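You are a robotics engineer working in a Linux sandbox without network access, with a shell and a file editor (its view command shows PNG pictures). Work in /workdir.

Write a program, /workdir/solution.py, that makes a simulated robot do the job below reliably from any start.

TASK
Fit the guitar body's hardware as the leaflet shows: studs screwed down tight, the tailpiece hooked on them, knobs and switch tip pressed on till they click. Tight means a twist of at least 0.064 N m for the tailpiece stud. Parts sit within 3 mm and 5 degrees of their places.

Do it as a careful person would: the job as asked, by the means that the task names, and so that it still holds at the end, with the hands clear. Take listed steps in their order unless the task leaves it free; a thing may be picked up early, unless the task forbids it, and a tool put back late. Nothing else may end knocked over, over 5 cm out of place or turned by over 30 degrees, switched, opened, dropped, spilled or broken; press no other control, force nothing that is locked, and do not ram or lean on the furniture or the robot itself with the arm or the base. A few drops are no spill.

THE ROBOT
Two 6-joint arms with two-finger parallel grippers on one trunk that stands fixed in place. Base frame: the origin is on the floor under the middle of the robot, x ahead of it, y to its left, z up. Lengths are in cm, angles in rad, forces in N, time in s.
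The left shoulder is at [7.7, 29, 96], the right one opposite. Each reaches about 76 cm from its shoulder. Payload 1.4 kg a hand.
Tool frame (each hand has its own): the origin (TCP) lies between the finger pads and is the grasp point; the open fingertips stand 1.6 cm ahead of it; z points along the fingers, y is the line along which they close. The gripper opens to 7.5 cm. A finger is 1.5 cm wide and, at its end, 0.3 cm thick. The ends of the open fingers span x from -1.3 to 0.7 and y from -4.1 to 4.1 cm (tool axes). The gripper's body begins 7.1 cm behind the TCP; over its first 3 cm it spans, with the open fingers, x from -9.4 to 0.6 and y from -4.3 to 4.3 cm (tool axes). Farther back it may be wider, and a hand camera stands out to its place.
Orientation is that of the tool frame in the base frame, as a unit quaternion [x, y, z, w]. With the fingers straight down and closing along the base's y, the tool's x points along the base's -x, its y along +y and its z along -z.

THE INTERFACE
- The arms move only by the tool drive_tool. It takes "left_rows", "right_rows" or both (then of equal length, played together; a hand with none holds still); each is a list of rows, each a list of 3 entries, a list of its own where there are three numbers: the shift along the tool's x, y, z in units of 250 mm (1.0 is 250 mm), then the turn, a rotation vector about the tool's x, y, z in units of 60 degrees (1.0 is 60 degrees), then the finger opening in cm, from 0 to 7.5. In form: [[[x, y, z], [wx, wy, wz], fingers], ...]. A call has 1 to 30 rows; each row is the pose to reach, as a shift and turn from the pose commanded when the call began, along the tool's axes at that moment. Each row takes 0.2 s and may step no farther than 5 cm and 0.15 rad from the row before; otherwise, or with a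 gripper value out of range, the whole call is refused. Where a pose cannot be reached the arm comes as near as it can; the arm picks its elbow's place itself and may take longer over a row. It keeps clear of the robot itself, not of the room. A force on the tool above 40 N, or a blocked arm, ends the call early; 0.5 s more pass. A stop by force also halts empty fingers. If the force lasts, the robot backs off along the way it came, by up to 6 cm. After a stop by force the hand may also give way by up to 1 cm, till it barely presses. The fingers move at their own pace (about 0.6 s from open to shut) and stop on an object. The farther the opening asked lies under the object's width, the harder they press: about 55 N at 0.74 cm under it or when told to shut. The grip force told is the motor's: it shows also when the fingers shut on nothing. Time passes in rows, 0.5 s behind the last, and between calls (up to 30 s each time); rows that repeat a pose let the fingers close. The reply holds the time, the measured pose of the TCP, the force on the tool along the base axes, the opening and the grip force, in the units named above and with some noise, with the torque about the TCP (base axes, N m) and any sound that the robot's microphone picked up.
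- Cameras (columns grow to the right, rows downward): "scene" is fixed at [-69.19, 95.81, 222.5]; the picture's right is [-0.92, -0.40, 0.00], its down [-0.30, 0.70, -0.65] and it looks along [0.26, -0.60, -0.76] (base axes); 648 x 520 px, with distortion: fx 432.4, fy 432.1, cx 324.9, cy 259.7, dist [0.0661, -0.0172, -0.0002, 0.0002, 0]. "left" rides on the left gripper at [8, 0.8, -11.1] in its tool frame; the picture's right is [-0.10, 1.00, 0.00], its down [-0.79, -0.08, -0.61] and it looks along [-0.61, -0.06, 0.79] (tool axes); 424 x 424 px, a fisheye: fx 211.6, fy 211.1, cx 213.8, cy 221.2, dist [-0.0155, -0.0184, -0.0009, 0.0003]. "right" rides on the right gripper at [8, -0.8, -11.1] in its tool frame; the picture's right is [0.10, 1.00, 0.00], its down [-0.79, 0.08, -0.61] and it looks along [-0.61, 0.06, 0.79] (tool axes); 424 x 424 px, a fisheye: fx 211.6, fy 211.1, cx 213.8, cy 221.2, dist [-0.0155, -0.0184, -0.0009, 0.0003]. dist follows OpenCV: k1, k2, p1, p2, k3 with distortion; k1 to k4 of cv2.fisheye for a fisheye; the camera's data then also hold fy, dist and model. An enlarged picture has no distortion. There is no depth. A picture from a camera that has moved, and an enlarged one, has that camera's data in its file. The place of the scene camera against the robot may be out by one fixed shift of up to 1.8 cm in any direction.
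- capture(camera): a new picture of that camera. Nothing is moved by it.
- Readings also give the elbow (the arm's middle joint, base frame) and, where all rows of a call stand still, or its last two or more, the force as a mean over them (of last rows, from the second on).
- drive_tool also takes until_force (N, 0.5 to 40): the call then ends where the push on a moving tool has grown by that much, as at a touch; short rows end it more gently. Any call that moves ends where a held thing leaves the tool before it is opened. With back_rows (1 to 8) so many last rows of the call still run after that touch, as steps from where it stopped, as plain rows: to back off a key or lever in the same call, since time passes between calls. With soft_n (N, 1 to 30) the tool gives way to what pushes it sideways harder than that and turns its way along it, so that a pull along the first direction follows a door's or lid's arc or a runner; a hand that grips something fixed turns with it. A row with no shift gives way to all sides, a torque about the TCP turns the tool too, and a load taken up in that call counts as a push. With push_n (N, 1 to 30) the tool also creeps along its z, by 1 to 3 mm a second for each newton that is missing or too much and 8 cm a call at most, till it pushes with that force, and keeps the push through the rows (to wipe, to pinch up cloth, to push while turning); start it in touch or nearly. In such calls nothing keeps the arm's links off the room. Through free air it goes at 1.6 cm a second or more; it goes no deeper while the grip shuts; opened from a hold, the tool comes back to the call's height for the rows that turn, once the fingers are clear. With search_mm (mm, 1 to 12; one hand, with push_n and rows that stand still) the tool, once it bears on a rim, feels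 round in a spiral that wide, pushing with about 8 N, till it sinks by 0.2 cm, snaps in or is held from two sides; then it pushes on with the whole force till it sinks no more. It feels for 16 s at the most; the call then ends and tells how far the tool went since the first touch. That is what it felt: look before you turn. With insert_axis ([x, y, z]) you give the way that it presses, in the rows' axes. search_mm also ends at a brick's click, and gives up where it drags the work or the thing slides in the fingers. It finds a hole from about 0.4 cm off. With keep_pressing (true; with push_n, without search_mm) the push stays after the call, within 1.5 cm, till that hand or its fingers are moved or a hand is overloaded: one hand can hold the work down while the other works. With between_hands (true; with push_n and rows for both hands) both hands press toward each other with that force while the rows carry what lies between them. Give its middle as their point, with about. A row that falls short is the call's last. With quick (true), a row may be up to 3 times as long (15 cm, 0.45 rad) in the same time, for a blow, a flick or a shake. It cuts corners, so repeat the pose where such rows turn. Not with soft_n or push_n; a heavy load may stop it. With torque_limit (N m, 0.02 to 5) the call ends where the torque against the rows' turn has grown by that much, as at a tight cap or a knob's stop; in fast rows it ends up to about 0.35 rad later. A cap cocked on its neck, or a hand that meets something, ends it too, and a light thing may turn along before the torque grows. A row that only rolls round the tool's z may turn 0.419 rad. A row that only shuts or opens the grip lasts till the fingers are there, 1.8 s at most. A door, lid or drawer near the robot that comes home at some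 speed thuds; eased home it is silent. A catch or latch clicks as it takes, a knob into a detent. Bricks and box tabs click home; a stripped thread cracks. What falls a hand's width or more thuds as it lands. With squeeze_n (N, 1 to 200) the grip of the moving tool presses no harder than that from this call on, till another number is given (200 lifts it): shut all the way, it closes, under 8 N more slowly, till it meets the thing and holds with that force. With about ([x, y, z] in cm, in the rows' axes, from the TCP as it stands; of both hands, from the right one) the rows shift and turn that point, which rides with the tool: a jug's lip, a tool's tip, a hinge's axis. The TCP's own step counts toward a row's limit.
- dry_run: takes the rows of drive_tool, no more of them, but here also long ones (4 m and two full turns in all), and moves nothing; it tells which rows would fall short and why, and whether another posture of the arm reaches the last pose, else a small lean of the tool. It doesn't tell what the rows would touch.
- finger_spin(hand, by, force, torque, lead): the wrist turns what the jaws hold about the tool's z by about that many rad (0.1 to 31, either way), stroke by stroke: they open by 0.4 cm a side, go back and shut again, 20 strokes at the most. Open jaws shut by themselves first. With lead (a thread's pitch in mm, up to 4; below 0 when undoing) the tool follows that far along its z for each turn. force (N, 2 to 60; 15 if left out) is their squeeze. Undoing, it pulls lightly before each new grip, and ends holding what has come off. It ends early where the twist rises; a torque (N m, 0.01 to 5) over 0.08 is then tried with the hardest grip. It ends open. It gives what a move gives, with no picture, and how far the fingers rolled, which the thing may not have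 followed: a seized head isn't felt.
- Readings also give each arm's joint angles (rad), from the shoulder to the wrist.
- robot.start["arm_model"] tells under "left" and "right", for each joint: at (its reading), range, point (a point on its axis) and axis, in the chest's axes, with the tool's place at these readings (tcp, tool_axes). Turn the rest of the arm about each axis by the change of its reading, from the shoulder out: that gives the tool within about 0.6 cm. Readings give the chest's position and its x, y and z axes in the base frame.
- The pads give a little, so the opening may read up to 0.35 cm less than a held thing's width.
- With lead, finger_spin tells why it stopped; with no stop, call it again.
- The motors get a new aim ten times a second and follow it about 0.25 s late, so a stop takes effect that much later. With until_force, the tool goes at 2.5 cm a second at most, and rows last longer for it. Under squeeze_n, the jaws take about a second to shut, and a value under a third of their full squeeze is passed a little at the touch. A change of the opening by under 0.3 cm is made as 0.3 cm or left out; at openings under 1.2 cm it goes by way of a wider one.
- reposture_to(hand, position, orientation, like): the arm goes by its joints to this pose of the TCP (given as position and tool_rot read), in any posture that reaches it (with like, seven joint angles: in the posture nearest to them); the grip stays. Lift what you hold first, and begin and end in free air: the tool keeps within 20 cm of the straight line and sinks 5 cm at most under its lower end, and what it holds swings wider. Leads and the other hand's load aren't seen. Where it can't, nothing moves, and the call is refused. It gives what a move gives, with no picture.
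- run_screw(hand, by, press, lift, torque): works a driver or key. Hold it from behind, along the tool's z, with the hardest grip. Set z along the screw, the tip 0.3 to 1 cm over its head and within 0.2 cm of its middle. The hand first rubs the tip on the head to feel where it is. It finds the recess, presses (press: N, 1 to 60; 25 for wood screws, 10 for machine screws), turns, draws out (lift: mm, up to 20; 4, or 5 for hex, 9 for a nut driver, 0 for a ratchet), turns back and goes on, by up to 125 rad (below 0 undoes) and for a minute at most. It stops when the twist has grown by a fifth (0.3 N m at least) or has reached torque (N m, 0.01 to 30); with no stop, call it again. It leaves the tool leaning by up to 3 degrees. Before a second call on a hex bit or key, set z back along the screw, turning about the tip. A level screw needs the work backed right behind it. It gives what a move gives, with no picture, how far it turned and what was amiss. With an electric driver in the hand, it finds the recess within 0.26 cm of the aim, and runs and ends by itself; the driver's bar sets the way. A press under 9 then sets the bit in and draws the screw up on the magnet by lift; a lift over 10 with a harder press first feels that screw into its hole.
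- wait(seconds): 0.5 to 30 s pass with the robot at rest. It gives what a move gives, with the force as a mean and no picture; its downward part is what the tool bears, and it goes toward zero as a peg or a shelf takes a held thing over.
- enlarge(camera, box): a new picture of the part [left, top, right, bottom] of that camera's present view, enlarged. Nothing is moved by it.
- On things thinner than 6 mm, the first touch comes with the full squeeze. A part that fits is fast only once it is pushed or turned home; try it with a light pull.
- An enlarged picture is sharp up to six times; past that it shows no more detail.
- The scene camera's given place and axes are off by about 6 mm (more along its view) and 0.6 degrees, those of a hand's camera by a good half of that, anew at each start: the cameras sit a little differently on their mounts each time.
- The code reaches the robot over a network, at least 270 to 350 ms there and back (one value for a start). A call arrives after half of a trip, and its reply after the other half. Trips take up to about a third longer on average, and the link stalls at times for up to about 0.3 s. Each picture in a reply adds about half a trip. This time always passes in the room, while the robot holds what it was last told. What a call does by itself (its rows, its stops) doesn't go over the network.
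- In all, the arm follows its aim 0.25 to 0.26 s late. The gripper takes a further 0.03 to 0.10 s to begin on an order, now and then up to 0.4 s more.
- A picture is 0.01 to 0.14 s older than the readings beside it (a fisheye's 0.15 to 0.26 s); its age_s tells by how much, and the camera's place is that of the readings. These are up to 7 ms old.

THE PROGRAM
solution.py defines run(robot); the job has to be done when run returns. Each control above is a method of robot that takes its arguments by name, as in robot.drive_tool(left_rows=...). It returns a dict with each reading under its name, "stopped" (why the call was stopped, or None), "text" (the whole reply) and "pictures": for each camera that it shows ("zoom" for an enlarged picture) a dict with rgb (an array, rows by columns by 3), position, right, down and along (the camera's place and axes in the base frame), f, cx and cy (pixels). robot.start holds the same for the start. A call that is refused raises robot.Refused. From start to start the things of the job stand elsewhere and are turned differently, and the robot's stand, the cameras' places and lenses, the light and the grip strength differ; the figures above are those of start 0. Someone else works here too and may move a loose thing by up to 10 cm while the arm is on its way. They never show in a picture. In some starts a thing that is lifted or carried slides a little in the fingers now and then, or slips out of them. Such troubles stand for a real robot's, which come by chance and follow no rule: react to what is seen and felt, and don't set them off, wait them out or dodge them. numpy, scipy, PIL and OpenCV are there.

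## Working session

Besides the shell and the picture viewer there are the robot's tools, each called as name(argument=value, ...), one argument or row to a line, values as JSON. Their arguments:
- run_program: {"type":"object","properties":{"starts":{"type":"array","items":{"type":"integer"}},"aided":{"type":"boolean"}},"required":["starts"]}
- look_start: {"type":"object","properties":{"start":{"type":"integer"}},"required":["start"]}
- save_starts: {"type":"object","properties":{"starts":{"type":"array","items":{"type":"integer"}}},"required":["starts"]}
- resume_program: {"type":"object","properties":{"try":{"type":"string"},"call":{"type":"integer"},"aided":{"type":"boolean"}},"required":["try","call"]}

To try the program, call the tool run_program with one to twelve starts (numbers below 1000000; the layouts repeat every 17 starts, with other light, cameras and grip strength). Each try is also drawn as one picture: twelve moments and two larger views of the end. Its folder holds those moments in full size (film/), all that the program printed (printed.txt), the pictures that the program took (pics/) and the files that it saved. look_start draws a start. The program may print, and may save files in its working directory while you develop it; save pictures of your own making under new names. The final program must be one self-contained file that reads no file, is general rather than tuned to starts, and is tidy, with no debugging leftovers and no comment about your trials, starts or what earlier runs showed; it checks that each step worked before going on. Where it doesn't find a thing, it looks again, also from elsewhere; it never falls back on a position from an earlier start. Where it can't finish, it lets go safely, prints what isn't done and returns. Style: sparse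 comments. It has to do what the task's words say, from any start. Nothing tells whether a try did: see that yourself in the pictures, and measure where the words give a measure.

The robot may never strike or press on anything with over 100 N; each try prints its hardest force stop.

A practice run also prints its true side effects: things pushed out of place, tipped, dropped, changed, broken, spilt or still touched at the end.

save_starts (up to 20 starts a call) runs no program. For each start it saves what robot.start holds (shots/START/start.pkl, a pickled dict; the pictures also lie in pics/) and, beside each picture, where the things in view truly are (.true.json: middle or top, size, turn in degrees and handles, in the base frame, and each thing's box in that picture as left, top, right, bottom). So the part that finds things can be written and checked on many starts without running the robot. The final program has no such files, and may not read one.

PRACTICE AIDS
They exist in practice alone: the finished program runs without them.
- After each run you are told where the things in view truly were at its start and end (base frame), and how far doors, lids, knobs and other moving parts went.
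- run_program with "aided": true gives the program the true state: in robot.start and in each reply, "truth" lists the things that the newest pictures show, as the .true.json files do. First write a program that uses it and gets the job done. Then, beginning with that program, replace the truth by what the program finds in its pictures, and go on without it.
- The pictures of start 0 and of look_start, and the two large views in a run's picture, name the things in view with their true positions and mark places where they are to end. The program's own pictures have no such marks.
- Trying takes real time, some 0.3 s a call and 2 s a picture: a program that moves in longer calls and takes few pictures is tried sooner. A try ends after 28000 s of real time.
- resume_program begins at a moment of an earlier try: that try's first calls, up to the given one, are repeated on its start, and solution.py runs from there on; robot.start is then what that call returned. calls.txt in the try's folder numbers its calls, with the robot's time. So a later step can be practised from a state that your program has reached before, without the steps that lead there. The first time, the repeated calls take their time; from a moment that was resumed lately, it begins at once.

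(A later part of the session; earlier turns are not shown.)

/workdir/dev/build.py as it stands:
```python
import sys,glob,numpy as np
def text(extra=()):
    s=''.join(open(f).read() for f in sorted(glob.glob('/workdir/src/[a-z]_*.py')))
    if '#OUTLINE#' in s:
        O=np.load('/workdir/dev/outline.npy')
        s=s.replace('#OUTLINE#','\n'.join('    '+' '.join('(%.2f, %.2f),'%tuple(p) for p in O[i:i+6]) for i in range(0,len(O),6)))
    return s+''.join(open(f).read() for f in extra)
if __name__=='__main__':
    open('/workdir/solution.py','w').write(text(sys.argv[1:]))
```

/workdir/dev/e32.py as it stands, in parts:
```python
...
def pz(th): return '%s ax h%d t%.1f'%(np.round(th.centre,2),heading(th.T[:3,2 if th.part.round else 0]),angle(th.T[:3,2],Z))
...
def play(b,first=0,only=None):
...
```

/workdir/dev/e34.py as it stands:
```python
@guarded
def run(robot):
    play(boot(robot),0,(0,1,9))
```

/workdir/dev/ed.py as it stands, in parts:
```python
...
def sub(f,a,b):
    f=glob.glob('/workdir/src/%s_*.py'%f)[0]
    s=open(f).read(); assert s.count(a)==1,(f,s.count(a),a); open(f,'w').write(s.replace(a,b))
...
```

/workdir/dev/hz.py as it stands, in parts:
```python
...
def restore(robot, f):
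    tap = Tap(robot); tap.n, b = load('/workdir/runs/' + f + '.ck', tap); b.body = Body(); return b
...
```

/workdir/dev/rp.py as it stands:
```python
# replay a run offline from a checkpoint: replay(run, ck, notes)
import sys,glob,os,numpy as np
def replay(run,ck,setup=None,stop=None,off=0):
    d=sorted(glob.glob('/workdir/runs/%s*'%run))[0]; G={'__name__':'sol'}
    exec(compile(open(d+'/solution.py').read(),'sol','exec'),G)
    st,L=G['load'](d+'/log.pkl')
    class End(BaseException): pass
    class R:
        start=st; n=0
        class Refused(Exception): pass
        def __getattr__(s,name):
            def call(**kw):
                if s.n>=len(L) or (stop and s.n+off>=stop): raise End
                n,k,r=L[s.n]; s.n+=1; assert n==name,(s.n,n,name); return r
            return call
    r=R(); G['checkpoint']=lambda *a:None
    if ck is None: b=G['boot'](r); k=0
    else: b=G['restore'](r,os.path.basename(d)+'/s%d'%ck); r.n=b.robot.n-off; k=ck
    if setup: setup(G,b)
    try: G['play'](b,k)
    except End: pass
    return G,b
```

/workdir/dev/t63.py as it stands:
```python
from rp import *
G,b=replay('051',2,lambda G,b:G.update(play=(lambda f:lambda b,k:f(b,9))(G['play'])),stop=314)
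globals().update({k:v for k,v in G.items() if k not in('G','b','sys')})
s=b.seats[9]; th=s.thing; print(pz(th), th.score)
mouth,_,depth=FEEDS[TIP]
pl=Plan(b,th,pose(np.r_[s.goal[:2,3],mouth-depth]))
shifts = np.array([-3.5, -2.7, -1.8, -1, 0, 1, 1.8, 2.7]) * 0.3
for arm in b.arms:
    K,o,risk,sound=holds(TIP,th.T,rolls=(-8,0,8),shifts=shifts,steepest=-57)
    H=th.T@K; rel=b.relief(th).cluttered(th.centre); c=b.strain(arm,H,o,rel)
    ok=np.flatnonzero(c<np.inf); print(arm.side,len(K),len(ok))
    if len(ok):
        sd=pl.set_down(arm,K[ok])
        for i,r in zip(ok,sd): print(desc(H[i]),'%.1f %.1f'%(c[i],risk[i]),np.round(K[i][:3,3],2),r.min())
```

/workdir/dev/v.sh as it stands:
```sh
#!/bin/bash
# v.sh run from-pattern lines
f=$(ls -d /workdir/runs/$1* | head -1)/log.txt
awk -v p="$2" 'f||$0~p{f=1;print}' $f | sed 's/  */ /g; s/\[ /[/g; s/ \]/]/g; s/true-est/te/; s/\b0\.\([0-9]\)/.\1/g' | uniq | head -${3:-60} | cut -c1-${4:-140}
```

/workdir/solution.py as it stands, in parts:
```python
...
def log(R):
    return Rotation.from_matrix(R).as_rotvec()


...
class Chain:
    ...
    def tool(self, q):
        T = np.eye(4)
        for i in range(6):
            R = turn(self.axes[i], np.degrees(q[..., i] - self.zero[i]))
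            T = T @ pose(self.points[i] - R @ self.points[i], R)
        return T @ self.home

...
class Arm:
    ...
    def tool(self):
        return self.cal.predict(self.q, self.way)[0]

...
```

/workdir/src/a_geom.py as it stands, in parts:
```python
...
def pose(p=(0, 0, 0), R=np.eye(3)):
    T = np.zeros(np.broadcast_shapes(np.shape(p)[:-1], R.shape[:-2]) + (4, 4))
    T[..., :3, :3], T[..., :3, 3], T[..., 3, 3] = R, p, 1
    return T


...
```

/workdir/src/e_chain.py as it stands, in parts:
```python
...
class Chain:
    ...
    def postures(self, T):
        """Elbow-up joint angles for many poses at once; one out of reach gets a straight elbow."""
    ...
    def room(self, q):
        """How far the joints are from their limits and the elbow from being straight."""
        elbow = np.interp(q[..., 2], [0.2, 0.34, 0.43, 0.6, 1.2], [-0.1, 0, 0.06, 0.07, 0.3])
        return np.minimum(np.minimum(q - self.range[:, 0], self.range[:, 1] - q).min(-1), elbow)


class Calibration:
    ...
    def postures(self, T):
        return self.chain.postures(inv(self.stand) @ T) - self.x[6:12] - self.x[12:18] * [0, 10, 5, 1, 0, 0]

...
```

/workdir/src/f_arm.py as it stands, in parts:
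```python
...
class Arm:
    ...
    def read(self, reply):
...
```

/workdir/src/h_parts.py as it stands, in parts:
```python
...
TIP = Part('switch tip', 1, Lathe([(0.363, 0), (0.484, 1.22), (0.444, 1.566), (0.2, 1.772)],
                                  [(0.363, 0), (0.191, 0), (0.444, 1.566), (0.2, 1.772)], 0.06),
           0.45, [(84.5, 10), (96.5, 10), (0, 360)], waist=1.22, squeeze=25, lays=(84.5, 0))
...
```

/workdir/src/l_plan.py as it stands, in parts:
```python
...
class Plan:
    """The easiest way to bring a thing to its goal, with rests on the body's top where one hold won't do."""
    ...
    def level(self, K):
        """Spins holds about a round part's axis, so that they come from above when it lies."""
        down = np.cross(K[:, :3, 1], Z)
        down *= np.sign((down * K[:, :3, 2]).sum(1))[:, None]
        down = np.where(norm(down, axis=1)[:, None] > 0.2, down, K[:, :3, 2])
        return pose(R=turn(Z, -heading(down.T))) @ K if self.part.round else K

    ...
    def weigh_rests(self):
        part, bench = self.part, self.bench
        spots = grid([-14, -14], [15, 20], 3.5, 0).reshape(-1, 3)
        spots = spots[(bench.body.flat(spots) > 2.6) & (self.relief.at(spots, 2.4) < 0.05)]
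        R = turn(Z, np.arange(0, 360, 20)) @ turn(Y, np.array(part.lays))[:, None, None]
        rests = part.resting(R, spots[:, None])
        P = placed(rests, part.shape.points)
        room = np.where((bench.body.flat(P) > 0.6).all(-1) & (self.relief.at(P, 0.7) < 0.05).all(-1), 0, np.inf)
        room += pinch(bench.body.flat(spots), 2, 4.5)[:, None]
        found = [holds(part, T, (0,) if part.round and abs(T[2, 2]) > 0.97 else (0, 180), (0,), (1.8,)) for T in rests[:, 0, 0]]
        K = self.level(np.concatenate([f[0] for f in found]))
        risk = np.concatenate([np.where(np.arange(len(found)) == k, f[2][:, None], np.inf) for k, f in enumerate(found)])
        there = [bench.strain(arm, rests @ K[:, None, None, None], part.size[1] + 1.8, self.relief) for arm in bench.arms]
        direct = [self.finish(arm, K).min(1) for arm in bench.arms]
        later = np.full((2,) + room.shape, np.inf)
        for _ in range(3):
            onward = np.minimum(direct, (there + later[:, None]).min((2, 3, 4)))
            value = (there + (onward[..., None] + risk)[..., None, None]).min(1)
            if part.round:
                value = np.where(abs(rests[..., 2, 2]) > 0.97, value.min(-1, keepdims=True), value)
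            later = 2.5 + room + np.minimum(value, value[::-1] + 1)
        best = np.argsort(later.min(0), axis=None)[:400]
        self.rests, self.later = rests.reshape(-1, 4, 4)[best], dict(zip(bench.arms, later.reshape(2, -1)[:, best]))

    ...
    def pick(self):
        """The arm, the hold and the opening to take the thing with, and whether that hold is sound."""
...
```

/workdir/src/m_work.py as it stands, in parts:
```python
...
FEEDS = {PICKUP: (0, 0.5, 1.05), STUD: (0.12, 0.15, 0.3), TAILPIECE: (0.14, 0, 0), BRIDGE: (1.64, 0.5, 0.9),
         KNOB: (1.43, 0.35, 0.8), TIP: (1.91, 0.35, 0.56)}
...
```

```bash
cd /workdir/dev; cat >> t63.py <<'E'
print(np.isfinite(pl.later[arm]).sum(), pl.later[arm].min(), pl.later[arm].max())
k=K[ok[8]][None]; L=pl.level(k); print(np.round(k[0],2),np.round(L[0],2), TIP.lays)
H=pl.rests@L[0]
print(np.unique(np.round(pl.rests[:,2,2],2),return_counts=True), np.unique(np.round(H[:,2,2],2),return_counts=True))
print(np.unique(np.round(pl.rests[:,:2,3]),axis=0).T)
q=arm.cal.postures(H); print((arm.chain.room(q)>.06).sum())
print(np.round(arm.chain.room(q)[np.argsort(-arm.chain.room(q))[:20]],2))
E
time python3 t63.py | tail -22; cat ../src/h_parts.py | sed -n 1,119p
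```

```text
y-15 t-54 r0 9.7 3.7 [-1.31  0.37  0.08] inf
y0 t-54 r0 5.0 5.3 [-1.54  0.   -0.  ] inf
y0 t-54 r0 5.7 4.5 [-1.46  0.1   0.2 ] inf
y0 t-54 r0 7.9 3.6 [-1.31  0.19  0.46] inf
y0 t-54 r0 5.0 6.0 [-1.54  0.   -0.  ] inf
y0 t-54 r0 5.7 5.2 [-1.46  0.1   0.2 ] inf
y0 t-54 r0 7.9 4.3 [-1.31  0.19  0.46] inf
400 3.0514301410852225 7.2423992429136455
[[ 0.51  0.4   0.76 -1.54]
 [-0.64  0.77  0.03  0.  ]
 [-0.57 -0.5   0.65 -0.  ]
 [ 0.    0.    0.    1.  ]] [[ 0.75 -0.    0.66 -1.36]
 [-0.33  0.87  0.37 -0.7 ]
 [-0.57 -0.5   0.65 -0.  ]
 [ 0.    0.    0.    1.  ]] (84.5, 0)
(array([0.1, 1. ]), array([103, 297])) (array([-0.6 ,  0.65]), array([103, 297]))
[[ -7.  -7.  -7.  -7.  -7.  -7.  -7.  -6.  -6.  -6.  -6.  -6.  -4.  -4.  -3.  -3.  -3.  -0.   0.   0.   0.   0.   0.   0.   0.   1.   1.   1.   1.   1.   1.   1.   1.
    4.   4.   4.   7.   7.   7.   7.   7.   7.   7.   7.   7.   8.   8.   8.   8.   8.   8.   8.   8.   8.  10.  10.  11.  11.  11.  11.]
 [ -7.  -4.   6.   7.   8.  10.  11.   6.   7.   8.  10.  11.  13.  14.  13.  14.  15.   6.   7.   8.  10.  11.  13.  14.  15.   6.   7.   8.  10.  11.  13.  14.  15.
   13.  14.  15. -10.  -4.   3.   4.   6.   7.  10.  13.  14.   3.   4.   6.   7.  10.  11.  13.  14.  15.   7.  10.   6.   7.  10.  11.]]
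3
[ 0.3   0.26  0.2  -0.08 -0.08 -0.08 -0.08 -0.08 -0.08 -0.08 -0.08 -0.08 -0.08 -0.08 -0.08 -0.08 -0.08 -0.09 -0.09 -0.09]
# ---------------------------------------------------------------- the parts
# A part's frame has its origin in the middle of the end that goes down, and z up as fitted.

def tailpiece_shape():
    section = [(-0.85, 0), (0.85, 0), (0.85, 0.8), (0.36, 1.35), (-0.42, 1.35), (-0.85, 0.8)]
    ears = [block([side * x0, y0, 0.2], [side * x1, y1, 0.68]) for side in (-1, 1)
            for x0, x1, y0, y1 in ((3.28, 5.06, 0.29, 0.84), (3.28, 3.64, -0.84, 0.29), (4.56, 5.06, -0.84, 0.29))]
    creases = np.vstack([stroke([-3.28, y, z], [3.28, y, z], Z, 0.4) for y, z in section[3:5]])
    return Group(Placed(Prism(section, -3.28, 3.28), frame([Y, Z, X])), *ears, marks=creases)


def bridge_shape():
    holes = [shifted(ring(0.215, 0.87, 12), [x, 0]) for x in POSTS[:, 0]]
    return Group(Prism(rounded(8.77, 1.35, 0.674), 0, 0.87, 0.2), block([-2.95, -0.2, 0.87], [2.95, 0.2, 1.15], 9),
                 marks=np.vstack(holes + [loop(rounded(6.1, 1.0, 0), 0.87, 0.3)]))


class Part:
    """A kind of part, of which the job has `count`.

    It rests at some tilts, each with a step of the headings to try; its plainest edges then lie at about
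    the height `brow`. It is taken at the height `waist`, and may be set down at the tilts `lays`.
    """

    def __init__(self, name, count, shape, brow, rests, period=360, waist=0.0, squeeze=30, lays=(0,), contrast=1.0):
        self.name, self.count, self.shape, self.brow, self.contrast = name, count, shape, brow, contrast
        self.waist, self.squeeze, self.lays, self.round = waist, squeeze, lays, isinstance(shape, Lathe)
        self.middle, self.size = (shape.points.min(0) + shape.points.max(0)) / 2, np.ptp(shape.points, axis=0)
        self.rests = [turn(Z, np.arange(0, period, step)) @ turn(Y, tilt) for tilt, step in rests]
        self.spins = pose(R=turn(Z, np.arange(0, 360, 15 if self.round else period)))

    def resting(self, R, spot):
        """The pose with the middle over a spot of a level surface."""
        lowest = ((self.shape.points - self.middle) @ R[..., 2, :, None]).min(-2)
        return pose(spot - lowest * Z - R @ self.middle, R)

    def nearest(self, T, like):
        """The pose that looks the same as T and is turned most like another."""
        if self.round:
            return pose(T[:3, 3], swing(like[:3, 2], T[:3, 2]) @ like[:3, :3])
        return max(T @ self.spins, key=lambda U: U[:3, 0] @ like[:3, 0])

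    def centre(self, T):
        return apply(T, self.middle)

    def floor(self, T):
        return apply(T, self.shape.points)[:, 2].min()


PICKUP = Part('pickup', 2, Prism(rounded(8.64, 3.53, 0.65, 3), 0, 2.23, 0.25), 2.23, [(0, 5)], 180, 1.85, 25)
STUD = Part('stud', 2, Lathe([(0.29, 0), (0.385, 0.1), (0.385, 1.04), (0.648, 1.04), (0.648, 1.175), (0.38, 1.175),
                              (0.38, 1.86), (0.648, 1.86), (0.648, 2.175), (0.605, 2.22)],
                             [(0.29, 0), (0.648, 1.04), (0.648, 1.175), (0.648, 1.86), (0.648, 2.175), (0.605, 2.22)], 0.08),
            0.7, [(90, 10), (0, 360), (180, 360)], waist=1.6, lays=(90,), contrast=0.79)
TAILPIECE = Part('tailpiece', 1, tailpiece_shape(), 0.8, [(0, 4)], waist=0.5)
BRIDGE = Part('bridge', 1, bridge_shape(), 0.87, [(0, 4)], 180, waist=0.5)
KNOB = Part('knob', 3, Lathe([(1.25, 0), (1.185, 1.42), (1.055, 1.58)],
                             [(0.31, 0), (1.25, 0), (1.185, 1.42), (1.055, 1.58), (0.86, 1.585)]),
            1.4, [(0, 360), (180, 360), (92, 15), (37, 20)], waist=1.05, squeeze=35, lays=(0, 92, 180))
TIP = Part('switch tip', 1, Lathe([(0.363, 0), (0.484, 1.22), (0.444, 1.566), (0.2, 1.772)],
                                  [(0.363, 0), (0.191, 0), (0.444, 1.566), (0.2, 1.772)], 0.06),
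           0.45, [(84.5, 10), (96.5, 10), (0, 360)], waist=1.22, squeeze=25, lays=(84.5, 0))
KNOB_BOARD = Part('knob board', 1, Prism(rounded(12.5, 12.5, 0), 0, 1.03, 0.6), 1.03, [(0, 3)], 90)
PARTS_BOARD = Part('parts board', 1, Prism(rounded(27, 13, 0), 0, 1.58, 0.8), 1.58, [(0, 2)], 180)
BOARDS, LARGE, SMALL = (KNOB_BOARD, PARTS_BOARD), (PICKUP, TAILPIECE, BRIDGE), (STUD, KNOB, TIP)


def peaks(score, apart, count):
    """The cells of the highest summits of a map."""
    top = np.argwhere(score >= cv2.dilate(score, np.ones((2 * int(apart) + 1,) * 2)))
    return top[np.argsort(-score[tuple(top.T)])[:count]]


def edge_maps(colour, seen):
    """How plain an edge each pixel shows, for eight directions of its normal."""
    gx, gy = np.gradient(colour / 0.07, axis=(0, 1))
    a = np.arange(8) * np.pi / 8
    plain = np.array([np.minimum(norm(gx * c + gy * s, axis=2), 1) for c, s in zip(np.cos(a), np.sin(a))])
    maps = (plain - 0.6 * np.roll(plain, 4, 0)) * seen + 0.25 * (1 - seen)
    return [cv2.dilate(m.astype(np.float32), np.ones((2, 2))) for m in maps]


def likely_poses(part, shot, spot, radius, count):
    """Slides the part's outline over the picture near a spot of a surface; gives the best poses of each tilt."""
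    px, z = min(np.clip(45 / part.shape.span, 3.5, 18), 1.1 * shot.scale(spot)), spot[2] + part.brow
    slide, half = int(radius * px), int(0.75 * part.shape.span * px) + 2
    maps = edge_maps(*shot.plan(grid(spot - (slide + half) / px, spot + (slide + half + 0.5) / px, 1 / px, z)))
    best = []
    for rests in part.rests:
        found, kept = [], []
        for T in part.resting(rests, spot):
            samples = carried(T, part.shape.edges(apply(inv(T), shot.eye)))
            rays = np.array([samples[:, 0], samples[:, 0] + 0.01 * samples[:, 1]]) - shot.eye
            here, ahead = (shot.eye + rays * (z - shot.eye[2]) / rays[..., 2:] - spot)[..., :2] * px
            bins = np.round(np.arctan2(*((ahead - here) * [1, -1]).T) * 8 / np.pi).astype(int) % 8
            cells = np.unique(np.c_[np.clip(np.round(here + half + 0.5), 0, 2 * half).astype(int), bins], axis=0)
            score = sum(maps[k][i:i + 2 * slide + 1, j:j + 2 * slide + 1] for i, j, k in cells) / len(cells)
            found += [(score[i, j], pose([(i - slide) / px, (j - slide) / px, 0]) @ T)
                      for i, j in peaks(score, px, 1 + int(radius / 4))]
        for _, T in sorted(found, key=lambda f: -f[0]):
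            if len(kept) < count and all(norm(gap(T, U) * [1, 1, 1, 4, 4, 4]) > 1 for U in kept):
                kept.append(T)
        best += kept
    return best


def specks(shot, spot, radius, count):
    """Places that stand out from their surroundings in every direction, with how much they do."""
    P = grid(spot - radius - 2, spot + radius + 2, 0.12, spot[2] + 0.6)
    colour, seen = shot.plan(P)
    light = colour.mean(2)
    channels = np.dstack([light, -light, 2 * (colour[..., :2].mean(2) - colour[..., 2])])
    ends = np.round(15 + 15 * ring(1, 0, 24)[:, 0, :2]).astype(int).tolist()
    bars = [cv2.line(np.zeros((31, 31), np.uint8), ends[k], ends[k + 12], 1) for k in range(12)]
    rest = channels - np.max([cv2.morphologyEx(channels, cv2.MORPH_OPEN, bar & bar[::-1, ::-1]) for bar in bars], 0)
    score = cv2.GaussianBlur(np.clip(rest.max(2) - 0.02, 0, 0.3) * seen, (0, 0), 3.5) * (norm(P - spot, axis=2) < radius)
    return [(score[i, j], P[i, j]) for i, j in peaks(score, 10, count) if seen[i, j] > 0.5]


real	0m7.545s
user	0m7.071s
sys	0m0.607s
```

```bash
cd /workdir/dev; cat > /tmp/p.py <<'E'
from ed import *
sub('l',"""        best = np.argsort(later.min(0), axis=None)[:400]
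""","""        rank = later.min(0).argsort(1).argsort(1)
        best = np.argsort(later.min(0) + 0.4 * rank, axis=None)[:450]
""")
E
PYTHONPATH=. python3 /tmp/p.py; cd ..; python3 dev/build.py dev/hz.py dev/e32.py dev/e34.py; cd dev; cat > t64.py <<'E'
from rp import *
G,b=replay('051',2,lambda G,b:G.update(play=(lambda f:lambda b,k:f(b,9))(G['play'])),stop=314)
exec(open('../src/l_plan.py').read(),G)
globals().update({k:v for k,v in G.items() if k not in('G','b','sys')})
s=b.seats[9]; th=s.thing; print(pz(th), th.score)
mouth,_,depth=FEEDS[TIP]
pl=Plan(b,th,pose(np.r_[s.goal[:2,3],mouth-depth]))
pl.pick()
E
time python3 t64.py | tail -3; cat pl.py
```

```text
Trying again: no hold of the switch tip will do
[ 24.79 -35.55  -3.99] ax h-30 t85.3 0.7071911936837488
  pick r 16.8 y-15 t-54 r0 o3.1 
from zm import *
import time
START=pickle.load(open('/workdir/shots/0/start.pkl','rb'))
HEAD=pickle.load(open('head.pkl','rb'))
class FR: start=START
def world(k,cls=Finder):
    b=cls(FR()); b.things=boards(k)
    for A in b.arms: A.cal.restart(pose(-DB[k][0]))
    for n,c,yaw,tilt,*_ in truths(k):
        if n not in PARTS or 'board' in n: continue
        p=PARTS[n]
        if p.round: R=turn(Z,HEAD[k].get(tuple(c),0))@turn(Y,84.5 if n=='switch tip' else tilt)
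        else: R=turn(Z,yaw+90)
        T=p.resting(R,np.r_[c[:2],0]); z=c[2]-p.centre(T)[2]
        z=min((TABLE,MAT,-3.37,RAILS),key=lambda v:abs(v-z)); b.things.append(Thing(p,raised(T,z)))
    return b
GOALS=[(PICKUP,np.r_[c,-1.2]) for c in CAVITIES]+[(STUD,np.r_[c,-.18]) for c in BUSHINGS]+[(TAILPIECE,[0,8.9,.13]),(BRIDGE,[0,4.216,.7])]+[(KNOB,np.r_[c,.55]) for c in POTS]+[(TIP,np.r_[SWITCH,1.])]
if os.environ.get("TIP"): GOALS=GOALS[-1:]
def desc(H): return 'y%d t%d r%d'%(heading(np.cross(H[:3,1],Z)),np.degrees(np.arctan2(H[2,0],-H[2,2])),np.degrees(np.arcsin(H[2,1])))
if __name__=='__main__':
  LINE=[];COST=[]
  NOTES['pick']=lambda s,cost,arm,K,o,r: (LINE.append('[%s %.1f %s o%.1f %s]'%(arm.side[0],cost,desc(s.thing.T@K),o,'s'*int(r))),COST.append((cost,r)))
  for k in map(int,sys.argv[1:]):
    b=world(k); ST=[]
    for part,g in GOALS:
        t0=time.time(); th=[t for t in b.things if t.part is part and not t.fitted][0]; P=Plan(b,th,pose(g)); LINE[:]=['%-6s (%.0f,%.0f)'%(part.name[-6:],*th.centre[:2])]; COST[:]=[]
        try:
            for _ in range(5):
                arm,K,o,th.sound=P.pick(); b.busy=arm; T=th.T; th.arm=arm; th.G=inv(K)
                T,final=P.place(); th.arm=None; th.T=T
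                LINE.append('->%s %s'%('G' if final else '(%.0f,%.0f)'%tuple(th.centre[:2]),desc(T@K)))
                if final: break
        except Trouble as e: LINE.append('!!! %s'%e); COST.append((99,0)); th.arm=None
        th.T=pose(g); th.fitted=True
        if part is STUD: th.T=raised(th.T,-.74)
        ST.append(len(COST)); (max(c for c,r in COST)>float(os.environ.get('MIN',0)) or COST[0][1]>2.5) and print(' '.join(LINE))
    print('== layout',k,''.join(map(str,ST)))
real	0m5.465s
user	0m5.238s
sys	0m0.399s
```

```bash
cd /workdir; cat > dev/e34.py <<'E'
@guarded
def run(robot):
    play(restore(robot,'051_start63/s2'),9)
E
python3 dev/build.py dev/hz.py dev/e32.py dev/e34.py; cat dev/hz.py | sed -n 1,200p; cd dev; time MIN=7 python3 pl.py 0 5 12 13
```

```text
# ---- dev harness
import pickle, io, time, os, sys, traceback
np.set_printoptions(precision=3, suppress=True, linewidth=170)
LOG = []
class Tap:
    def __init__(s, robot, n=0):
        s.robot, s.start, s.Refused, s.n = robot, robot.start, robot.Refused, n
        s.truth = {}; s.t = 0
    def __getattr__(s, name):
        def call(**kw):
            r = getattr(s.robot, name)(**kw); s.n += 1; LOG.append((name, kw, r)); s.t = r.get('t', s.t); s.r = r
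            if 'truth' in r: s.truth = r['truth']
            extra = [l for l in r['text'].split('\n') if l and not l.startswith(('stops so far', 'left_', 'right_', 'chest', 't:', 'left joints', 'right joints'))]
            if extra and name not in ('capture', 'enlarge'): print('   #%d' % s.n, ' | '.join(extra)[:300])
            return r
        return call
class Pk(pickle.Pickler):
    def persistent_id(s, o):
        if isinstance(o, Tap): return 'robot'
        if isinstance(o, type) and globals().get(o.__name__) is o and o.__module__ == Tap.__module__: return 'c' + o.__name__
        for k, v in SHARED.items():
            if o is v: return 'g' + k
SHARED = {k: v for k, v in globals().items() if isinstance(v, (Solid, Part))}
def dump(o, f):
    with open(f, 'wb') as h: Pk(h).dump(o)
def load(f, robot=None):
    class Un(pickle.Unpickler):
        def persistent_load(s, k): return robot if k == 'robot' else globals()[k[1:]]
    return Un(open(f, 'rb')).load()
def checkpoint(b, name):
    dump((b.robot.n, b), name + '.ck'); print('checkpoint', name, 'call', b.robot.n, 't', b.robot.t)
def restore(robot, f):
    tap = Tap(robot); tap.n, b = load('/workdir/runs/' + f + '.ck', tap); b.body = Body(); return b
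def draw(shot, items, sc=2, col=(255, 0, 255)):
    im = cv2.resize(shot.rgb[:, :, ::-1].astype(np.uint8), None, fx=sc, fy=sc, interpolation=cv2.INTER_CUBIC)
    m = cv2.resize(shot.seen, None, fx=sc, fy=sc) < .5; im[m] = im[m] * .8 + [40, 0, 0]
    for shape, T in items:
        P = apply(T, shape.edges(apply(inv(T), shot.eye))[:, 0])
        for u in shot.project(P):
            if np.abs(u).max() < 3000: cv2.circle(im, tuple(np.round(((u + .5) * sc - .5) * 16).astype(int)), 10, col, -1, cv2.LINE_AA, 4)
    return im
def mont(ims, cols, out='/workdir/dev/m.png', labels=None):
    ims = [i.copy() for i in ims]
    for k, i in enumerate(ims): cv2.putText(i, str(labels[k] if labels else k), (3, 14), 0, .45, (0, 255, 255), 1)
    h = max(i.shape[0] for i in ims); w = max(i.shape[1] for i in ims)
    ims = [np.pad(i, ((0, h - i.shape[0]), (0, w - i.shape[1]), (0, 0))) for i in ims]
    while len(ims) % cols: ims.append(np.zeros_like(ims[0]))
    cv2.imwrite(out, np.vstack([np.hstack(ims[i:i + cols]) for i in range(0, len(ims), cols)]))
IMS = []
def show(label, shot, items=(), sc=1): IMS.append((label, draw(shot, items, sc)))
def deg(d): return np.r_[d[:3], np.degrees(d[3:])]
def guarded(f):
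    def run(robot):
        out=sys.stdout; sys.stdout=open('log.txt','w',buffering=1)
        try: f(robot)
        except Exception: traceback.print_exc(file=sys.stdout)
        sys.stdout=out; L=open('log.txt').read().split('\n')
        print('\n'.join(l[:110] for l in L if l.startswith(('Trying','HOPE','undone','Trace')) or 'Error' in l or ('#' in l[:5] and 'heard: snap' not in l and 'left the' not in l))[-900:])
        for k in range(0, len(IMS), 20): mont([i[1] for i in IMS[k:k + 20]], 5 if len(IMS) > 12 else 4, 'show%d.png' % (k // 20), [i[0] for i in IMS[k:k + 20]])
        dump((robot.start, LOG), 'log.pkl'); dump(VIEWS, 'views.pkl')
    return run
def truth(b, name):
    return [t for t in b.robot.truth if t['name'].endswith(name) and 'centre' in t]

VIEWS = []
NOTES = {}
def note(kind, *a):
    if kind in NOTES: NOTES[kind](*a)
def _sight(arm, fit, shots):
    print('      sight %s %.2f n=%d' % (arm.side[0], fit.support, len(fit.hits)), np.round(deg(fit.x), 2))
def _fingers(arm, fit, shots): print('      fingers %s %.2f' % (arm.side[0], fit.support), np.round(deg(fit.x), 2))
NOTES.update(sight=_sight, fingers=_fingers)
def body_at(tr):
    B = np.array([t['centre'] for t in tr if t['name'] == 'guitar body'][0]); B[2] = 78.4
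    B[:2] = np.round((B[:2] - [4.5, 3]) / 5) * 5 + [4.5, 3]; B[1] += .05
    return B
stud   (-2,21) [l 8.9 y-93 t-39 r0 o4.3 ] ->(-7,7) y40 t-38 r0 [l 1.4 y-80 t-51 r0 o3.1 s] ->G y74 t38 r0
== layout 0 1122111112
ch tip (-12,-42) [r 8.0 y29 t3 r0 o2.7 s] ->(-7,-4) y120 t3 r0 [r 3.5 y119 t-45 r0 o2.7 s] ->(7,-10) y-80 t39 r0 [r 0.1 y-64 t3 r0 o2.7 s] ->G y15 t2 r0
== layout 5 1122111113
stud   (-0,38) [l 7.5 y61 t-21 r0 o4.0 ] ->(-7,7) y-50 t0 r0 [l 1.4 y40 t-51 r0 o3.1 s] ->G y65 t38 r0
knob   (-18,-28) [r 8.7 y20 t-6 r-10 o4.5 ] ->(-7,-4) y-19 t-7 r0 [r 2.7 y-19 t-50 r0 o4.3 s] ->G y159 t40 r0
ch tip (25,-36) [r 12.6 y-5 t-51 r0 o3.6 ] ->(-7,-4) y-30 t-49 r-2 [r 3.6 y119 t-42 r0 o2.7 s] ->(-7,-4) y160 t42 r0 [r 0.0 y141 t-6 r0 o2.7 s] ->G y15 t-6 r0
== layout 12 1122111213
knob   (-16,-32) [r 9.0 y0 t33 r0 o4.3 s] ->(-7,-3) y80 t-55 r0 [l 3.0 y-100 t-50 r0 o4.3 s] ->G y75 t40 r0
ch tip (-10,-40) [r 7.6 y89 t-39 r0 o2.7 s] ->(7,-10) y-60 t45 r0 [r 0.0 y-59 t-3 r0 o2.7 s] ->G y15 t-3 r0
== layout 13 1112111212
real	0m56.995s
user	0m52.579s
sys	0m3.357s
```

resume_program(
  try="051_start63",
  call=306,
  aided=true,
)

```text
start 63: the program ran to its end; ended at 740 s after 87 calls; force stops 0; side effects: none; picture: runs/052_start63/film.png
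truly, at the start (base frame, cm): soapbar pickup middle [65.5, -25.5, 75.1], turned 90.0 degrees; soapbar pickup middle [54.8, -30.1, 75.1], turned -91.0 degrees; tailpiece middle [56.5, 29.1, 77.0], turned -90.0 degrees; bridge middle [56.5, 34.5, 76.9], turned -90.0 degrees; tailpiece stud middle [33.4, 30.3, 74.6], turned -94.0 degrees; control knob middle [52.1, -23.8, 74.8], turned 74.0 degrees; control knob middle [31.9, -25.4, 75.2], turned 104.0 degrees; control knob middle [38.5, -34.3, 74.8], turned -47.0 degrees; bass ukulele neck middle [39.0, -64.5, 75.4], turned -90.0 degrees; purple power lead middle [38.7, 57.5, 74.3]; purple power plug middle [48.5, 53.5, 74.6], turned -90.0 degrees; knob board middle [39.5, -24.6, 74.8], turned -86.0 degrees; parts board middle [50.0, 32.0, 75.1], turned -90.0 degrees; orange patch plug middle [48.6, 68.5, 74.7], turned -90.0 degrees
truly, at the end (base frame, cm): soapbar pickup middle [49.5, -6.2, 78.3], turned 90.0 degrees; soapbar pickup middle [49.5, 2.6, 78.3], turned 90.0 degrees; tailpiece middle [56.5, 29.1, 77.0], turned -90.0 degrees; bridge middle [56.5, 34.5, 76.9], turned -90.0 degrees; tailpiece stud middle [33.4, 30.3, 74.6], turned -94.0 degrees; control knob middle [52.1, -23.8, 74.8], turned 74.0 degrees; control knob middle [31.9, -25.4, 75.2], turned 104.0 degrees; control knob middle [38.5, -34.3, 74.8], turned -47.0 degrees; switch tip middle [74.1, -32.5, 74.4], turned 43.0 degrees; purple power lead middle [38.7, 57.5, 74.3]; bass ukulele neck middle [39.0, -64.5, 75.4], turned -90.0 degrees; purple power plug middle [48.5, 53.5, 74.6], turned -90.0 degrees; purple power plug middle [48.5, 61.5, 74.6], turned -90.0 degrees; knob board middle [39.5, -24.6, 74.8], turned -86.0 degrees; orange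 patch plug middle [48.6, 68.5, 74.7], turned -90.0 degrees; parts board middle [50.0, 32.0, 75.1], turned -90.0 degrees
Trying again: the right arm was held up (None)
Trying again: the right arm was held up (None)
   #336 stopped in row 1 (right hand): the arm was blocked; the commanded pose is now the measured one
Trying again: the right arm was held up (None)
Trying again: the right arm was held up (None)
Trying again: the fingers missed the switch tip
Trying again: the fingers missed the switch tip
HOPELESS too many troubles
   #392 stopped in row 29 (right hand): the arm was blocked; the commanded pose is now the measured one
undone ['stud', 'stud', 'tailpiece', 'bridge', 'knob', 'knob', 'knob', 'switch tip'] real 375
```

```bash
cd /workdir/dev; ./v.sh 052 "seat 9" 70 170
```

```text
== seat 9 switch tip real 270
 sight r .76 n=52 [.26 -.07 -.06 -.15 -.18 -.1]
 locate switch tip .57 [24.86 -35.51 -4.01] ax h-29 t85.8 te [-.26 -.04 .01] y43 t85 #310
 pick r 17.0 y-14 t-54 r0 o3.1 
 sight r .00 n=0 [0. 0. 0. 0. 0. 0.]
 hover .49 shown 1.00 [.13 .22 -.01 .73 1.43 2.17]
Trying again: the right arm was held up (None)
 sight r .20 n=45 [.07 -0. .01 -.07 -.06 -.14]
 locate switch tip .59 [25.32 -35.49 -3.91] ax h-30 t85.1 te [-.72 -.06 -.09] y43 t85 #325
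 pick r 20.6 y0 t-54 r0 o3.6 
 sight r .00 n=0 [0. 0. 0. 0. 0. 0.]
 hover .31 shown 1.00 [.29 -.02 .33 -.47 -.79 -.37]
Trying again: the right arm was held up (None)
 #336 stopped in row 1 (right hand): the arm was blocked; the commanded pose is now the measured one
Trying again: the right arm was held up (None)
 sight r .00 n=0 [0. 0. 0. 0. 0. 0.]
 locate switch tip .56 [24.86 -35.77 -3.98] ax h-30 t85.5 te [-.26 .22 -.02] y43 t85 #340
 pick r 20.9 y0 t-54 r0 o3.6 
 sight r .00 n=0 [0. 0. 0. 0. 0. 0.]
 hover .45 shown 1.00 [.08 .05 -.03 .7 1.5 4.36]
Trying again: the right arm was held up (None)
 sight r .00 n=0 [0. 0. 0. 0. 0. 0.]
 locate switch tip .00 [0. 0. .89] ax h0 t0.0 te [24.6 -35.55 -4.89] y43 t85 #355
 sight r .84 n=50 [.3 -.05 .01 -.18 -.18 -.12]
 locate switch tip .59 [24.96 -35.52 -4.] ax h-29 t85.9 te [-.36 -.03 0.] y43 t85 #358
 pick r 23.3 y-14 t-54 r0 o3.1 
 sight r .00 n=0 [0. 0. 0. 0. 0. 0.]
 hover .47 shown 1.00 [.11 .22 -.02 .69 1.41 2.63]
 down [-.32 -.02 -.49 -.05 .6 .05]
Trying again: the fingers missed the switch tip
 locate switch tip .57 [24.95 -35.53 -3.99] ax h-28 t86.2 te [-.35 -.02 -.01] y43 t85 #376
 pick r 25.8 y1 t-53 r0 o3.6 
 sight r .00 n=0 [0. 0. 0. 0. 0. 0.]
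 hover .44 shown 1.00 [.08 -.01 -.01 .44 1.02 4.36]
 down [.03 -.04 -.51 .18 -.27 -.03]
Trying again: the fingers missed the switch tip
HOPELESS too many troubles
 #392 stopped in row 29 (right hand): the arm was blocked; the commanded pose is now the measured one
undone ['stud', 'stud', 'tailpiece', 'bridge', 'knob', 'knob', 'knob', 'switch tip'] real 375
```

View /workdir/runs/052_start63/film.png

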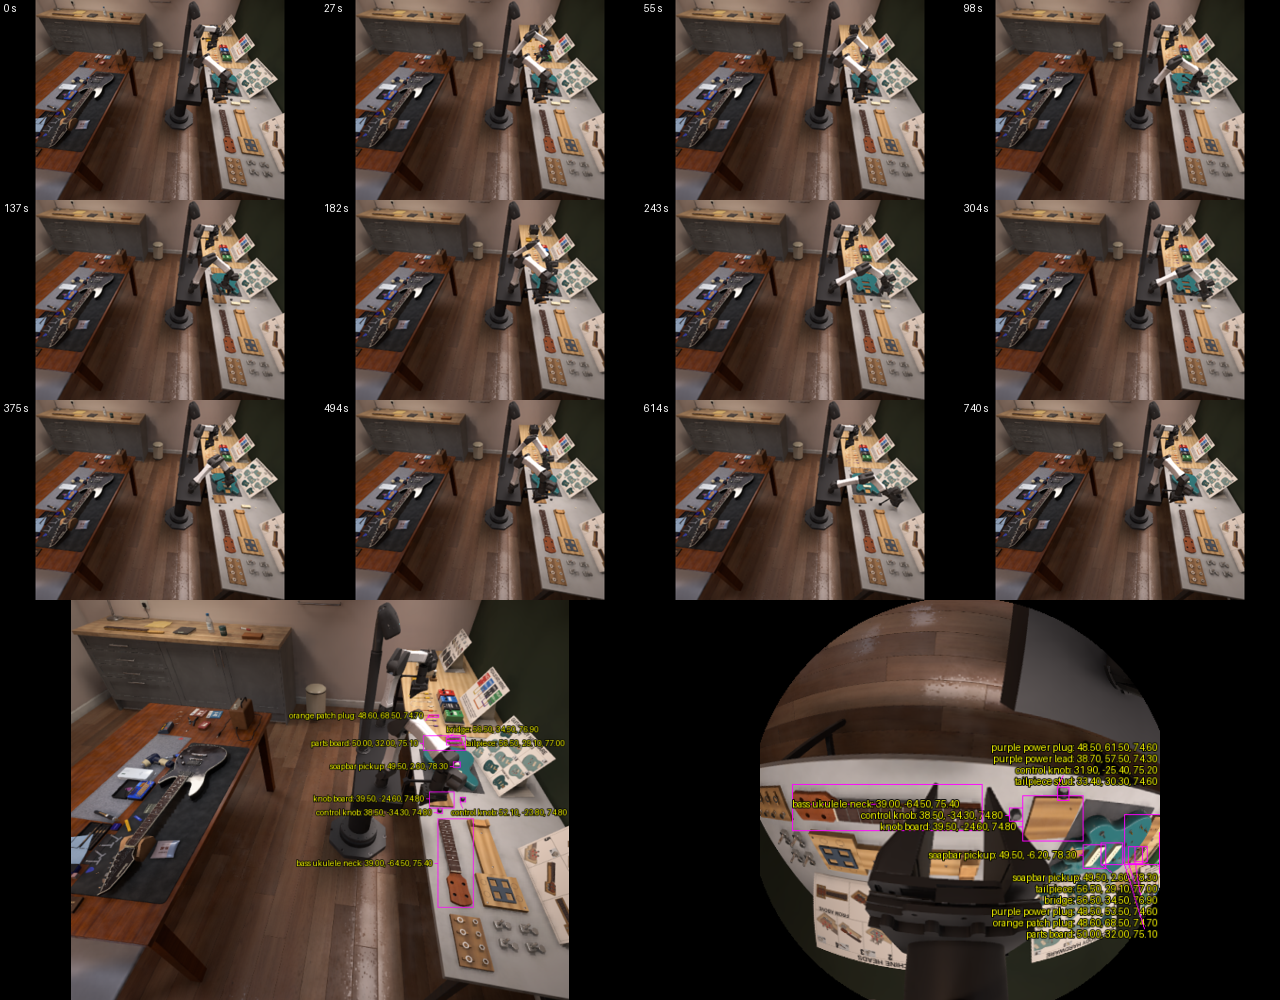

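```bash
cd /workdir/dev; cat > t65.py <<'E'
from rp import *
import sys
d='/workdir/runs/052_start63'; G={'__name__':'sol'}
exec(compile(open(d+'/solution.py').read(),'sol','exec'),G)
st,L=G['load'](d+'/log.pkl')
class End(BaseException): pass
class R:
    start=st; n=0
    class Refused(Exception): pass
    def __getattr__(s,name):
        def call(**kw):
            if s.n>=len(L): raise End
            n,k,r=L[s.n]; s.n+=1; assert n==name; return r
        return call
r=R(); G['checkpoint']=lambda *a:None
b=G['restore'](r,'051_start63/s2')
A=G['Arm']; f=A.send
def send(s,aims,**o):
    try: return f(s,aims,**o)
    finally:
        if s.side=='right' and s.q[2]<.8: print('#%d'%b.robot.n,len(aims),'aim',np.round(aims[-1][1:4],3),'q',np.round(s.q[1:4],3),'tool',np.round(s.tool[:3,3],2),'cmd',np.round(s.chain.tool(aims[-1])[:3,3],1),'rd',b.robot.r['right_position'],'F',b.robot.r['right_force'],b.robot.r['text'].count('reach'))
A.send=send
try: G['play'](b,9)
except End: pass
E
python3 t65.py | sed 's/  */ /g' | cut -c1-200 | head -70
```

```text
== seat 9 switch tip real 0
#308 22 aim [1.256 0.718 0.432] q [1.232 0.716 0.445] tool [ 21.76 -34.36 5.01] cmd [ 71.9 -30.8 80.3] rd [72.07, -31.14, 81.72] F [0.1, 0.4, 1.1] 0
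 sight r 0.76 n=52 [ 0.26 -0.07 -0.06 -0.15 -0.18 -0.1 ]
 locate switch tip 0.57 [ 24.86 -35.51 -4.01] ax h-29 t85.8 true-est [-0.26 -0.04 0.01] y43 t85 #310
 pick r 17.0 y-14 t-54 r0 o3.1 
#311 3 aim [1.256 0.718 0.432] q [1.228 0.728 0.436] tool [ 21.58 -34.3 5.02] cmd [ 71.9 -30.8 80.3] rd [72.04, -31.12, 81.69] F [1.9, 0.1, 2.0] 0
#312 15 aim [1.441 0.59 0.269] q [1.406 0.611 0.269] tool [ 23.62 -35.35 -0.38] cmd [ 73.6 -32.1 74.9] rd [73.86, -32.27, 76.37] F [-2.3, -0.2, 2.6] 0
 sight r 0.00 n=0 [0. 0. 0. 0. 0. 0.]
 hover 0.49 shown 1.00 [ 0.13 0.22 -0.01 0.73 1.43 2.17]
#315 4 aim [1.464 0.541 0.334] q [1.44 0.541 0.311] tool [ 23.89 -34.91 -0.51] cmd [ 73.2 -31.5 74.2] rd [74.11, -31.79, 76.22] F [2.5, -0.8, 1.4] 0
#316 4 aim [1.48 0.512 0.363] q [1.479 0.489 0.356] tool [ 23.49 -34.94 -1.77] cmd [ 72.9 -31.9 74. ] rd [73.65, -31.87, 75.02] F [4.0, 0.7, 0.2] 0
#317 4 aim [1.48 0.467 0.394] q [1.485 0.485 0.358] tool [ 23.43 -34.96 -2. ] cmd [ 73.4 -31.8 75.3] rd [73.58, -31.89, 74.79] F [8.8, 0.8, -1.6] 0
#318 5 aim [1.513 0.467 0.379] q [1.504 0.48 0.377] tool [ 22.82 -34.94 -3.43] cmd [ 73. -31.9 73.3] rd [72.91, -31.93, 73.39] F [-4.7, 0.0, 1.5] 0
#319 4 aim [1.513 0.455 0.355] q [1.543 0.428 0.386] tool [ 23.01 -34.93 -4.05] cmd [ 73.7 -32.3 74.1] rd [73.09, -31.96, 72.8] F [-0.6, -0.3, -1.1] 0
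#320 4 aim [1.513 0.373 0.437] q [1.494 0.487 0.372] tool [ 22.96 -35.08 -2.92] cmd [ 73.9 -32.4 76.2] rd [73.05, -32.11, 73.91] F [-3.9, 0.0, -2.4] 0
#321 1 aim [1.513 0.473 0.391] q [1.472 0.499 0.354] tool [ 23.43 -35.02 -1.71] cmd [ 72.6 -32.4 72.9] rd [73.56, -32.06, 75.09] F [-3.3, -0.3, 1.1] 0
Trying again: the right arm was held up (None)
#323 20 aim [1.248 0.696 0.47 ] q [1.267 0.742 0.45 ] tool [ 20.46 -33.56 1.58] cmd [ 71.8 -30.8 81.1] rd [70.77, -30.52, 78.35] F [-0.9, 1.1, -2.5] 0
 sight r 0.20 n=45 [ 0.07 -0. 0.01 -0.07 -0.06 -0.14]
 locate switch tip 0.59 [ 25.32 -35.49 -3.91] ax h-30 t85.1 true-est [-0.72 -0.06 -0.09] y43 t85 #325
 pick r 20.6 y0 t-54 r0 o3.6 
#326 3 aim [1.248 0.696 0.47 ] q [1.273 0.722 0.457] tool [ 20.73 -33.65 1.94] cmd [ 71.8 -30.8 81.1] rd [71.06, -30.59, 78.69] F [-2.4, 0.4, -3.5] 0
#327 13 aim [1.502 0.463 0.322] q [1.458 0.487 0.3 ] tool [ 24.86 -35.84 0.53] cmd [ 74.5 -32.5 74.8] rd [75.2, -32.71, 77.16] F [0.1, -0.2, 2.0] 0
 sight r 0.00 n=0 [0. 0. 0. 0. 0. 0.]
 hover 0.31 shown 1.00 [ 0.29 -0.02 0.33 -0.47 -0.79 -0.37]
#330 4 aim [1.5 0.463 0.324] q [1.46 0.514 0.292] tool [ 24.44 -35.66 -0.55] cmd [ 74.5 -32.1 74.9] rd [74.71, -32.47, 76.09] F [-0.3, -0.9, 1.5] 0
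#331 4 aim [1.502 0.48 0.32 ] q [1.48 0.492 0.307] tool [ 24.26 -35.68 -1.33] cmd [ 74.1 -32.5 74.2] rd [74.51, -32.54, 75.33] F [-0.3, -0.6, 1.7] 0
#332 5 aim [1.536 0.442 0.325] q [1.56 0.393 0.365] tool [ 23.8 -35.93 -3.56] cmd [ 74.1 -32.4 73.3] rd [73.96, -32.78, 73.16] F [1.4, -1.1, 0.0] 0
#333 1 aim [1.536 0.394 0.355] q [1.567 0.403 0.335] tool [ 23.96 -35.92 -3.97] cmd [ 74.7 -32.5 74.9] rd [74.13, -32.77, 72.74] F [3.7, -0.6, -3.3] 0
Trying again: the right arm was held up (None)
 #336 stopped in row 1 (right hand): the arm was blocked; the commanded pose is now the measured one
Trying again: the right arm was held up (None)
 sight r 0.00 n=0 [0. 0. 0. 0. 0. 0.]
 locate switch tip 0.56 [ 24.86 -35.77 -3.98] ax h-30 t85.5 true-est [-0.26 0.22 -0.02] y43 t85 #340
 pick r 20.9 y0 t-54 r0 o3.6 
#342 16 aim [1.456 0.572 0.268] q [1.424 0.576 0.269] tool [ 24.1 -35.99 -0.35] cmd [ 73.9 -32.5 74.3] rd [74.41, -32.79, 76.3] F [0.4, 0.6, 2.5] 0
 sight r 0.00 n=0 [0. 0. 0. 0. 0. 0.]
 hover 0.45 shown 1.00 [ 0.08 0.05 -0.03 0.7 1.5 4.36]
#345 4 aim [1.491 0.507 0.338] q [1.509 0.46 0.36 ] tool [ 23.43 -36.03 -2.78] cmd [ 73.3 -33. 73.7] rd [73.63, -32.93, 73.94] F [8.2, 0.3, -0.7] 0
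#346 4 aim [1.491 0.413 0.4 ] q [1.531 0.384 0.421] tool [ 23.53 -35.96 -2.07] cmd [ 74.3 -33. 76.5] rd [73.69, -32.86, 74.67] F [8.7, -0.4, -2.3] 0
#347 4 aim [1.491 0.372 0.4 ] q [1.555 0.348 0.448] tool [ 23.32 -35.96 -2.67] cmd [ 75.1 -33.1 78.1] rd [73.43, -32.86, 74.09] F [6.2, 0.9, -5.1] 0
#348 5 aim [1.579 0.346 0.412] q [1.592 0.325 0.431] tool [ 23.33 -35.94 -3.94] cmd [ 73.6 -33. 73.1] rd [73.43, -32.83, 72.81] F [0.0, 0.3, 0.4] 0
#349 4 aim [1.579 0.291 0.453] q [1.59 0.323 0.401] tool [ 23.95 -35.97 -3.29] cmd [ 74. -33. 74.7] rd [74.11, -32.87, 73.42] F [3.3, 0.7, -2.3] 0
#350 4 aim [1.579 0.29 0.455] q [1.569 0.363 0.382] tool [ 23.9 -35.99 -3.19] cmd [ 74. -33.4 74.7] rd [74.08, -32.93, 73.51] F [3.0, 0.4, -2.5] 0
#351 1 aim [1.579 0.355 0.395] q [1.536 0.41 0.356] tool [ 24.03 -35.99 -2.47] cmd [ 73.8 -33.4 73. ] rd [74.23, -32.94, 74.22] F [-8.0, 0.5, 2.7] 0
Trying again: the right arm was held up (None)
 sight r 0.00 n=0 [0. 0. 0. 0. 0. 0.]
 locate switch tip 0.00 [0. 0. 0.89] ax h0 t0.0 true-est [ 24.6 -35.55 -4.89] y43 t85 #355
#356 24 aim [1.283 0.704 0.46 ] q [1.264 0.721 0.45 ] tool [ 21.01 -34.09 2.74] cmd [ 71.3 -31.3 78.8] rd [71.37, -31.02, 79.45] F [-11.1, 0.8, 0.6] 0
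 sight r 0.84 n=50 [ 0.3 -0.05 0.01 -0.18 -0.18 -0.12]
 locate switch tip 0.59 [ 24.96 -35.52 -4. ] ax h-29 t85.9 true-est [-0.36 -0.03 0. ] y43 t85 #358
 pick r 23.3 y-14 t-54 r0 o3.1 
#359 3 aim [1.283 0.704 0.46 ] q [1.262 0.723 0.45 ] tool [ 20.85 -34.09 2.77] cmd [ 71.3 -31.3 78.8] rd [71.35, -31.05, 79.46] F [-10.2, 1.3, 1.1] 0
#360 15 aim [1.451 0.586 0.289] q [1.431 0.579 0.3 ] tool [ 23.32 -35.51 -1.32] cmd [ 73.2 -32.2 74.1] rd [73.51, -32.41, 75.46] F [-1.9, -0.3, 1.4] 0
 sight r 0.00 n=0 [0. 0. 0. 0. 0. 0.]
 hover 0.47 shown 1.00 [ 0.11 0.22 -0.02 0.69 1.41 2.63]
#363 4 aim [1.472 0.538 0.338] q [1.44 0.565 0.309] tool [ 23.37 -34.97 -1.51] cmd [ 73. -31.3 73.8] rd [73.56, -31.83, 75.26] F [-1.4, -0.1, 0.4] 0
#364 4 aim [1.481 0.524 0.349] q [1.454 0.534 0.326] tool [ 23.49 -35.04 -1.47] cmd [ 72.9 -31.8 73.6] rd [73.68, -31.95, 75.3] F [1.5, -0.6, 0.6] 0
#365 4 aim [1.49 0.504 0.367] q [1.48 0.499 0.36 ] tool [ 23.16 -35.02 -2.32] cmd [ 72.9 -31.7 73.6] rd [73.3, -31.91, 74.5] F [3.0, -0.1, -0.1] 0
#366 5 aim [1.522 0.463 0.376] q [1.541 0.421 0.393] tool [ 23.07 -34.97 -3.78] cmd [ 72.9 -32.1 72.8] rd [73.16, -31.94, 73.06] F [8.0, -0.2, -2.2] 0
#367 4 aim [1.522 0.39 0.421] q [1.531 0.414 0.414] tool [ 23.03 -35.11 -3.17] cmd [ 73.7 -32.5 75.1] rd [73.12, -32.13, 73.68] F [1.7, -0.3, -1.4] 0
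#368 4 aim [1.522 0.407 0.393] q [1.506 0.443 0.372] tool [ 23.65 -35.04 -2.04] cmd [ 73.9 -32.1 74.8] rd [73.81, -32.02, 74.75] F [-2.8, 0.6, 0.9] 0
#369 4 aim [1.522 0.459 0.359] q [1.501 0.466 0.349] tool [ 23.7 -35.04 -2.19] cmd [ 73.4 -32.1 73.3] rd [73.87, -32.03, 74.56] F [-7.8, -0.2, 2.5] 0
#370 4 aim [1.522 0.473 0.359] q [1.496 0.499 0.347] tool [ 23.08 -35.07 -3.22] cmd [ 73. -32.1 72.7] rd [73.19, -32.05, 73.57] F [-10.6, 0.3, 2.2] 0
 down [-0.32 -0.02 -0.49 -0.05 0.6 0.05]
#371 3 aim [1.522 0.473 0.359] q [1.524 0.443 0.37 ] tool [ 23.36 -35.07 -3.15] cmd [ 73. -32.1 72.7] rd [73.48, -32.06, 73.64] F [4.1, 0.9, 2.8] 0
#372 3 aim [1.522 0.473 0.359] q [1.485 0.527 0.319] tool [ 23.21 -34.49 -3.15] cmd [ 73. -32.1 72.7] rd [73.36, -31.48, 73.61] F [-9.4, 0.6, 2.0] 0
#373 5 aim [1.418 0.536 0.357] q [1.487 0.489 0.389] tool [ 22.73 -34.54 -2.93] cmd [ 73.8 -32.1 77.1] rd [72.84, -31.53, 73.95] F [3.8, 0.3, -3.3] 0
Trying again: the fingers missed the switch tip
#374 16 aim [1.256 0.672 0.466] q [1.283 0.688 0.461] tool [ 21.14 -33.73 2.57] cmd [ 72.3 -31. 81.6] rd [71.63, -30.71, 79.31] F [-2.3, 1.3, -2.2] 0
```

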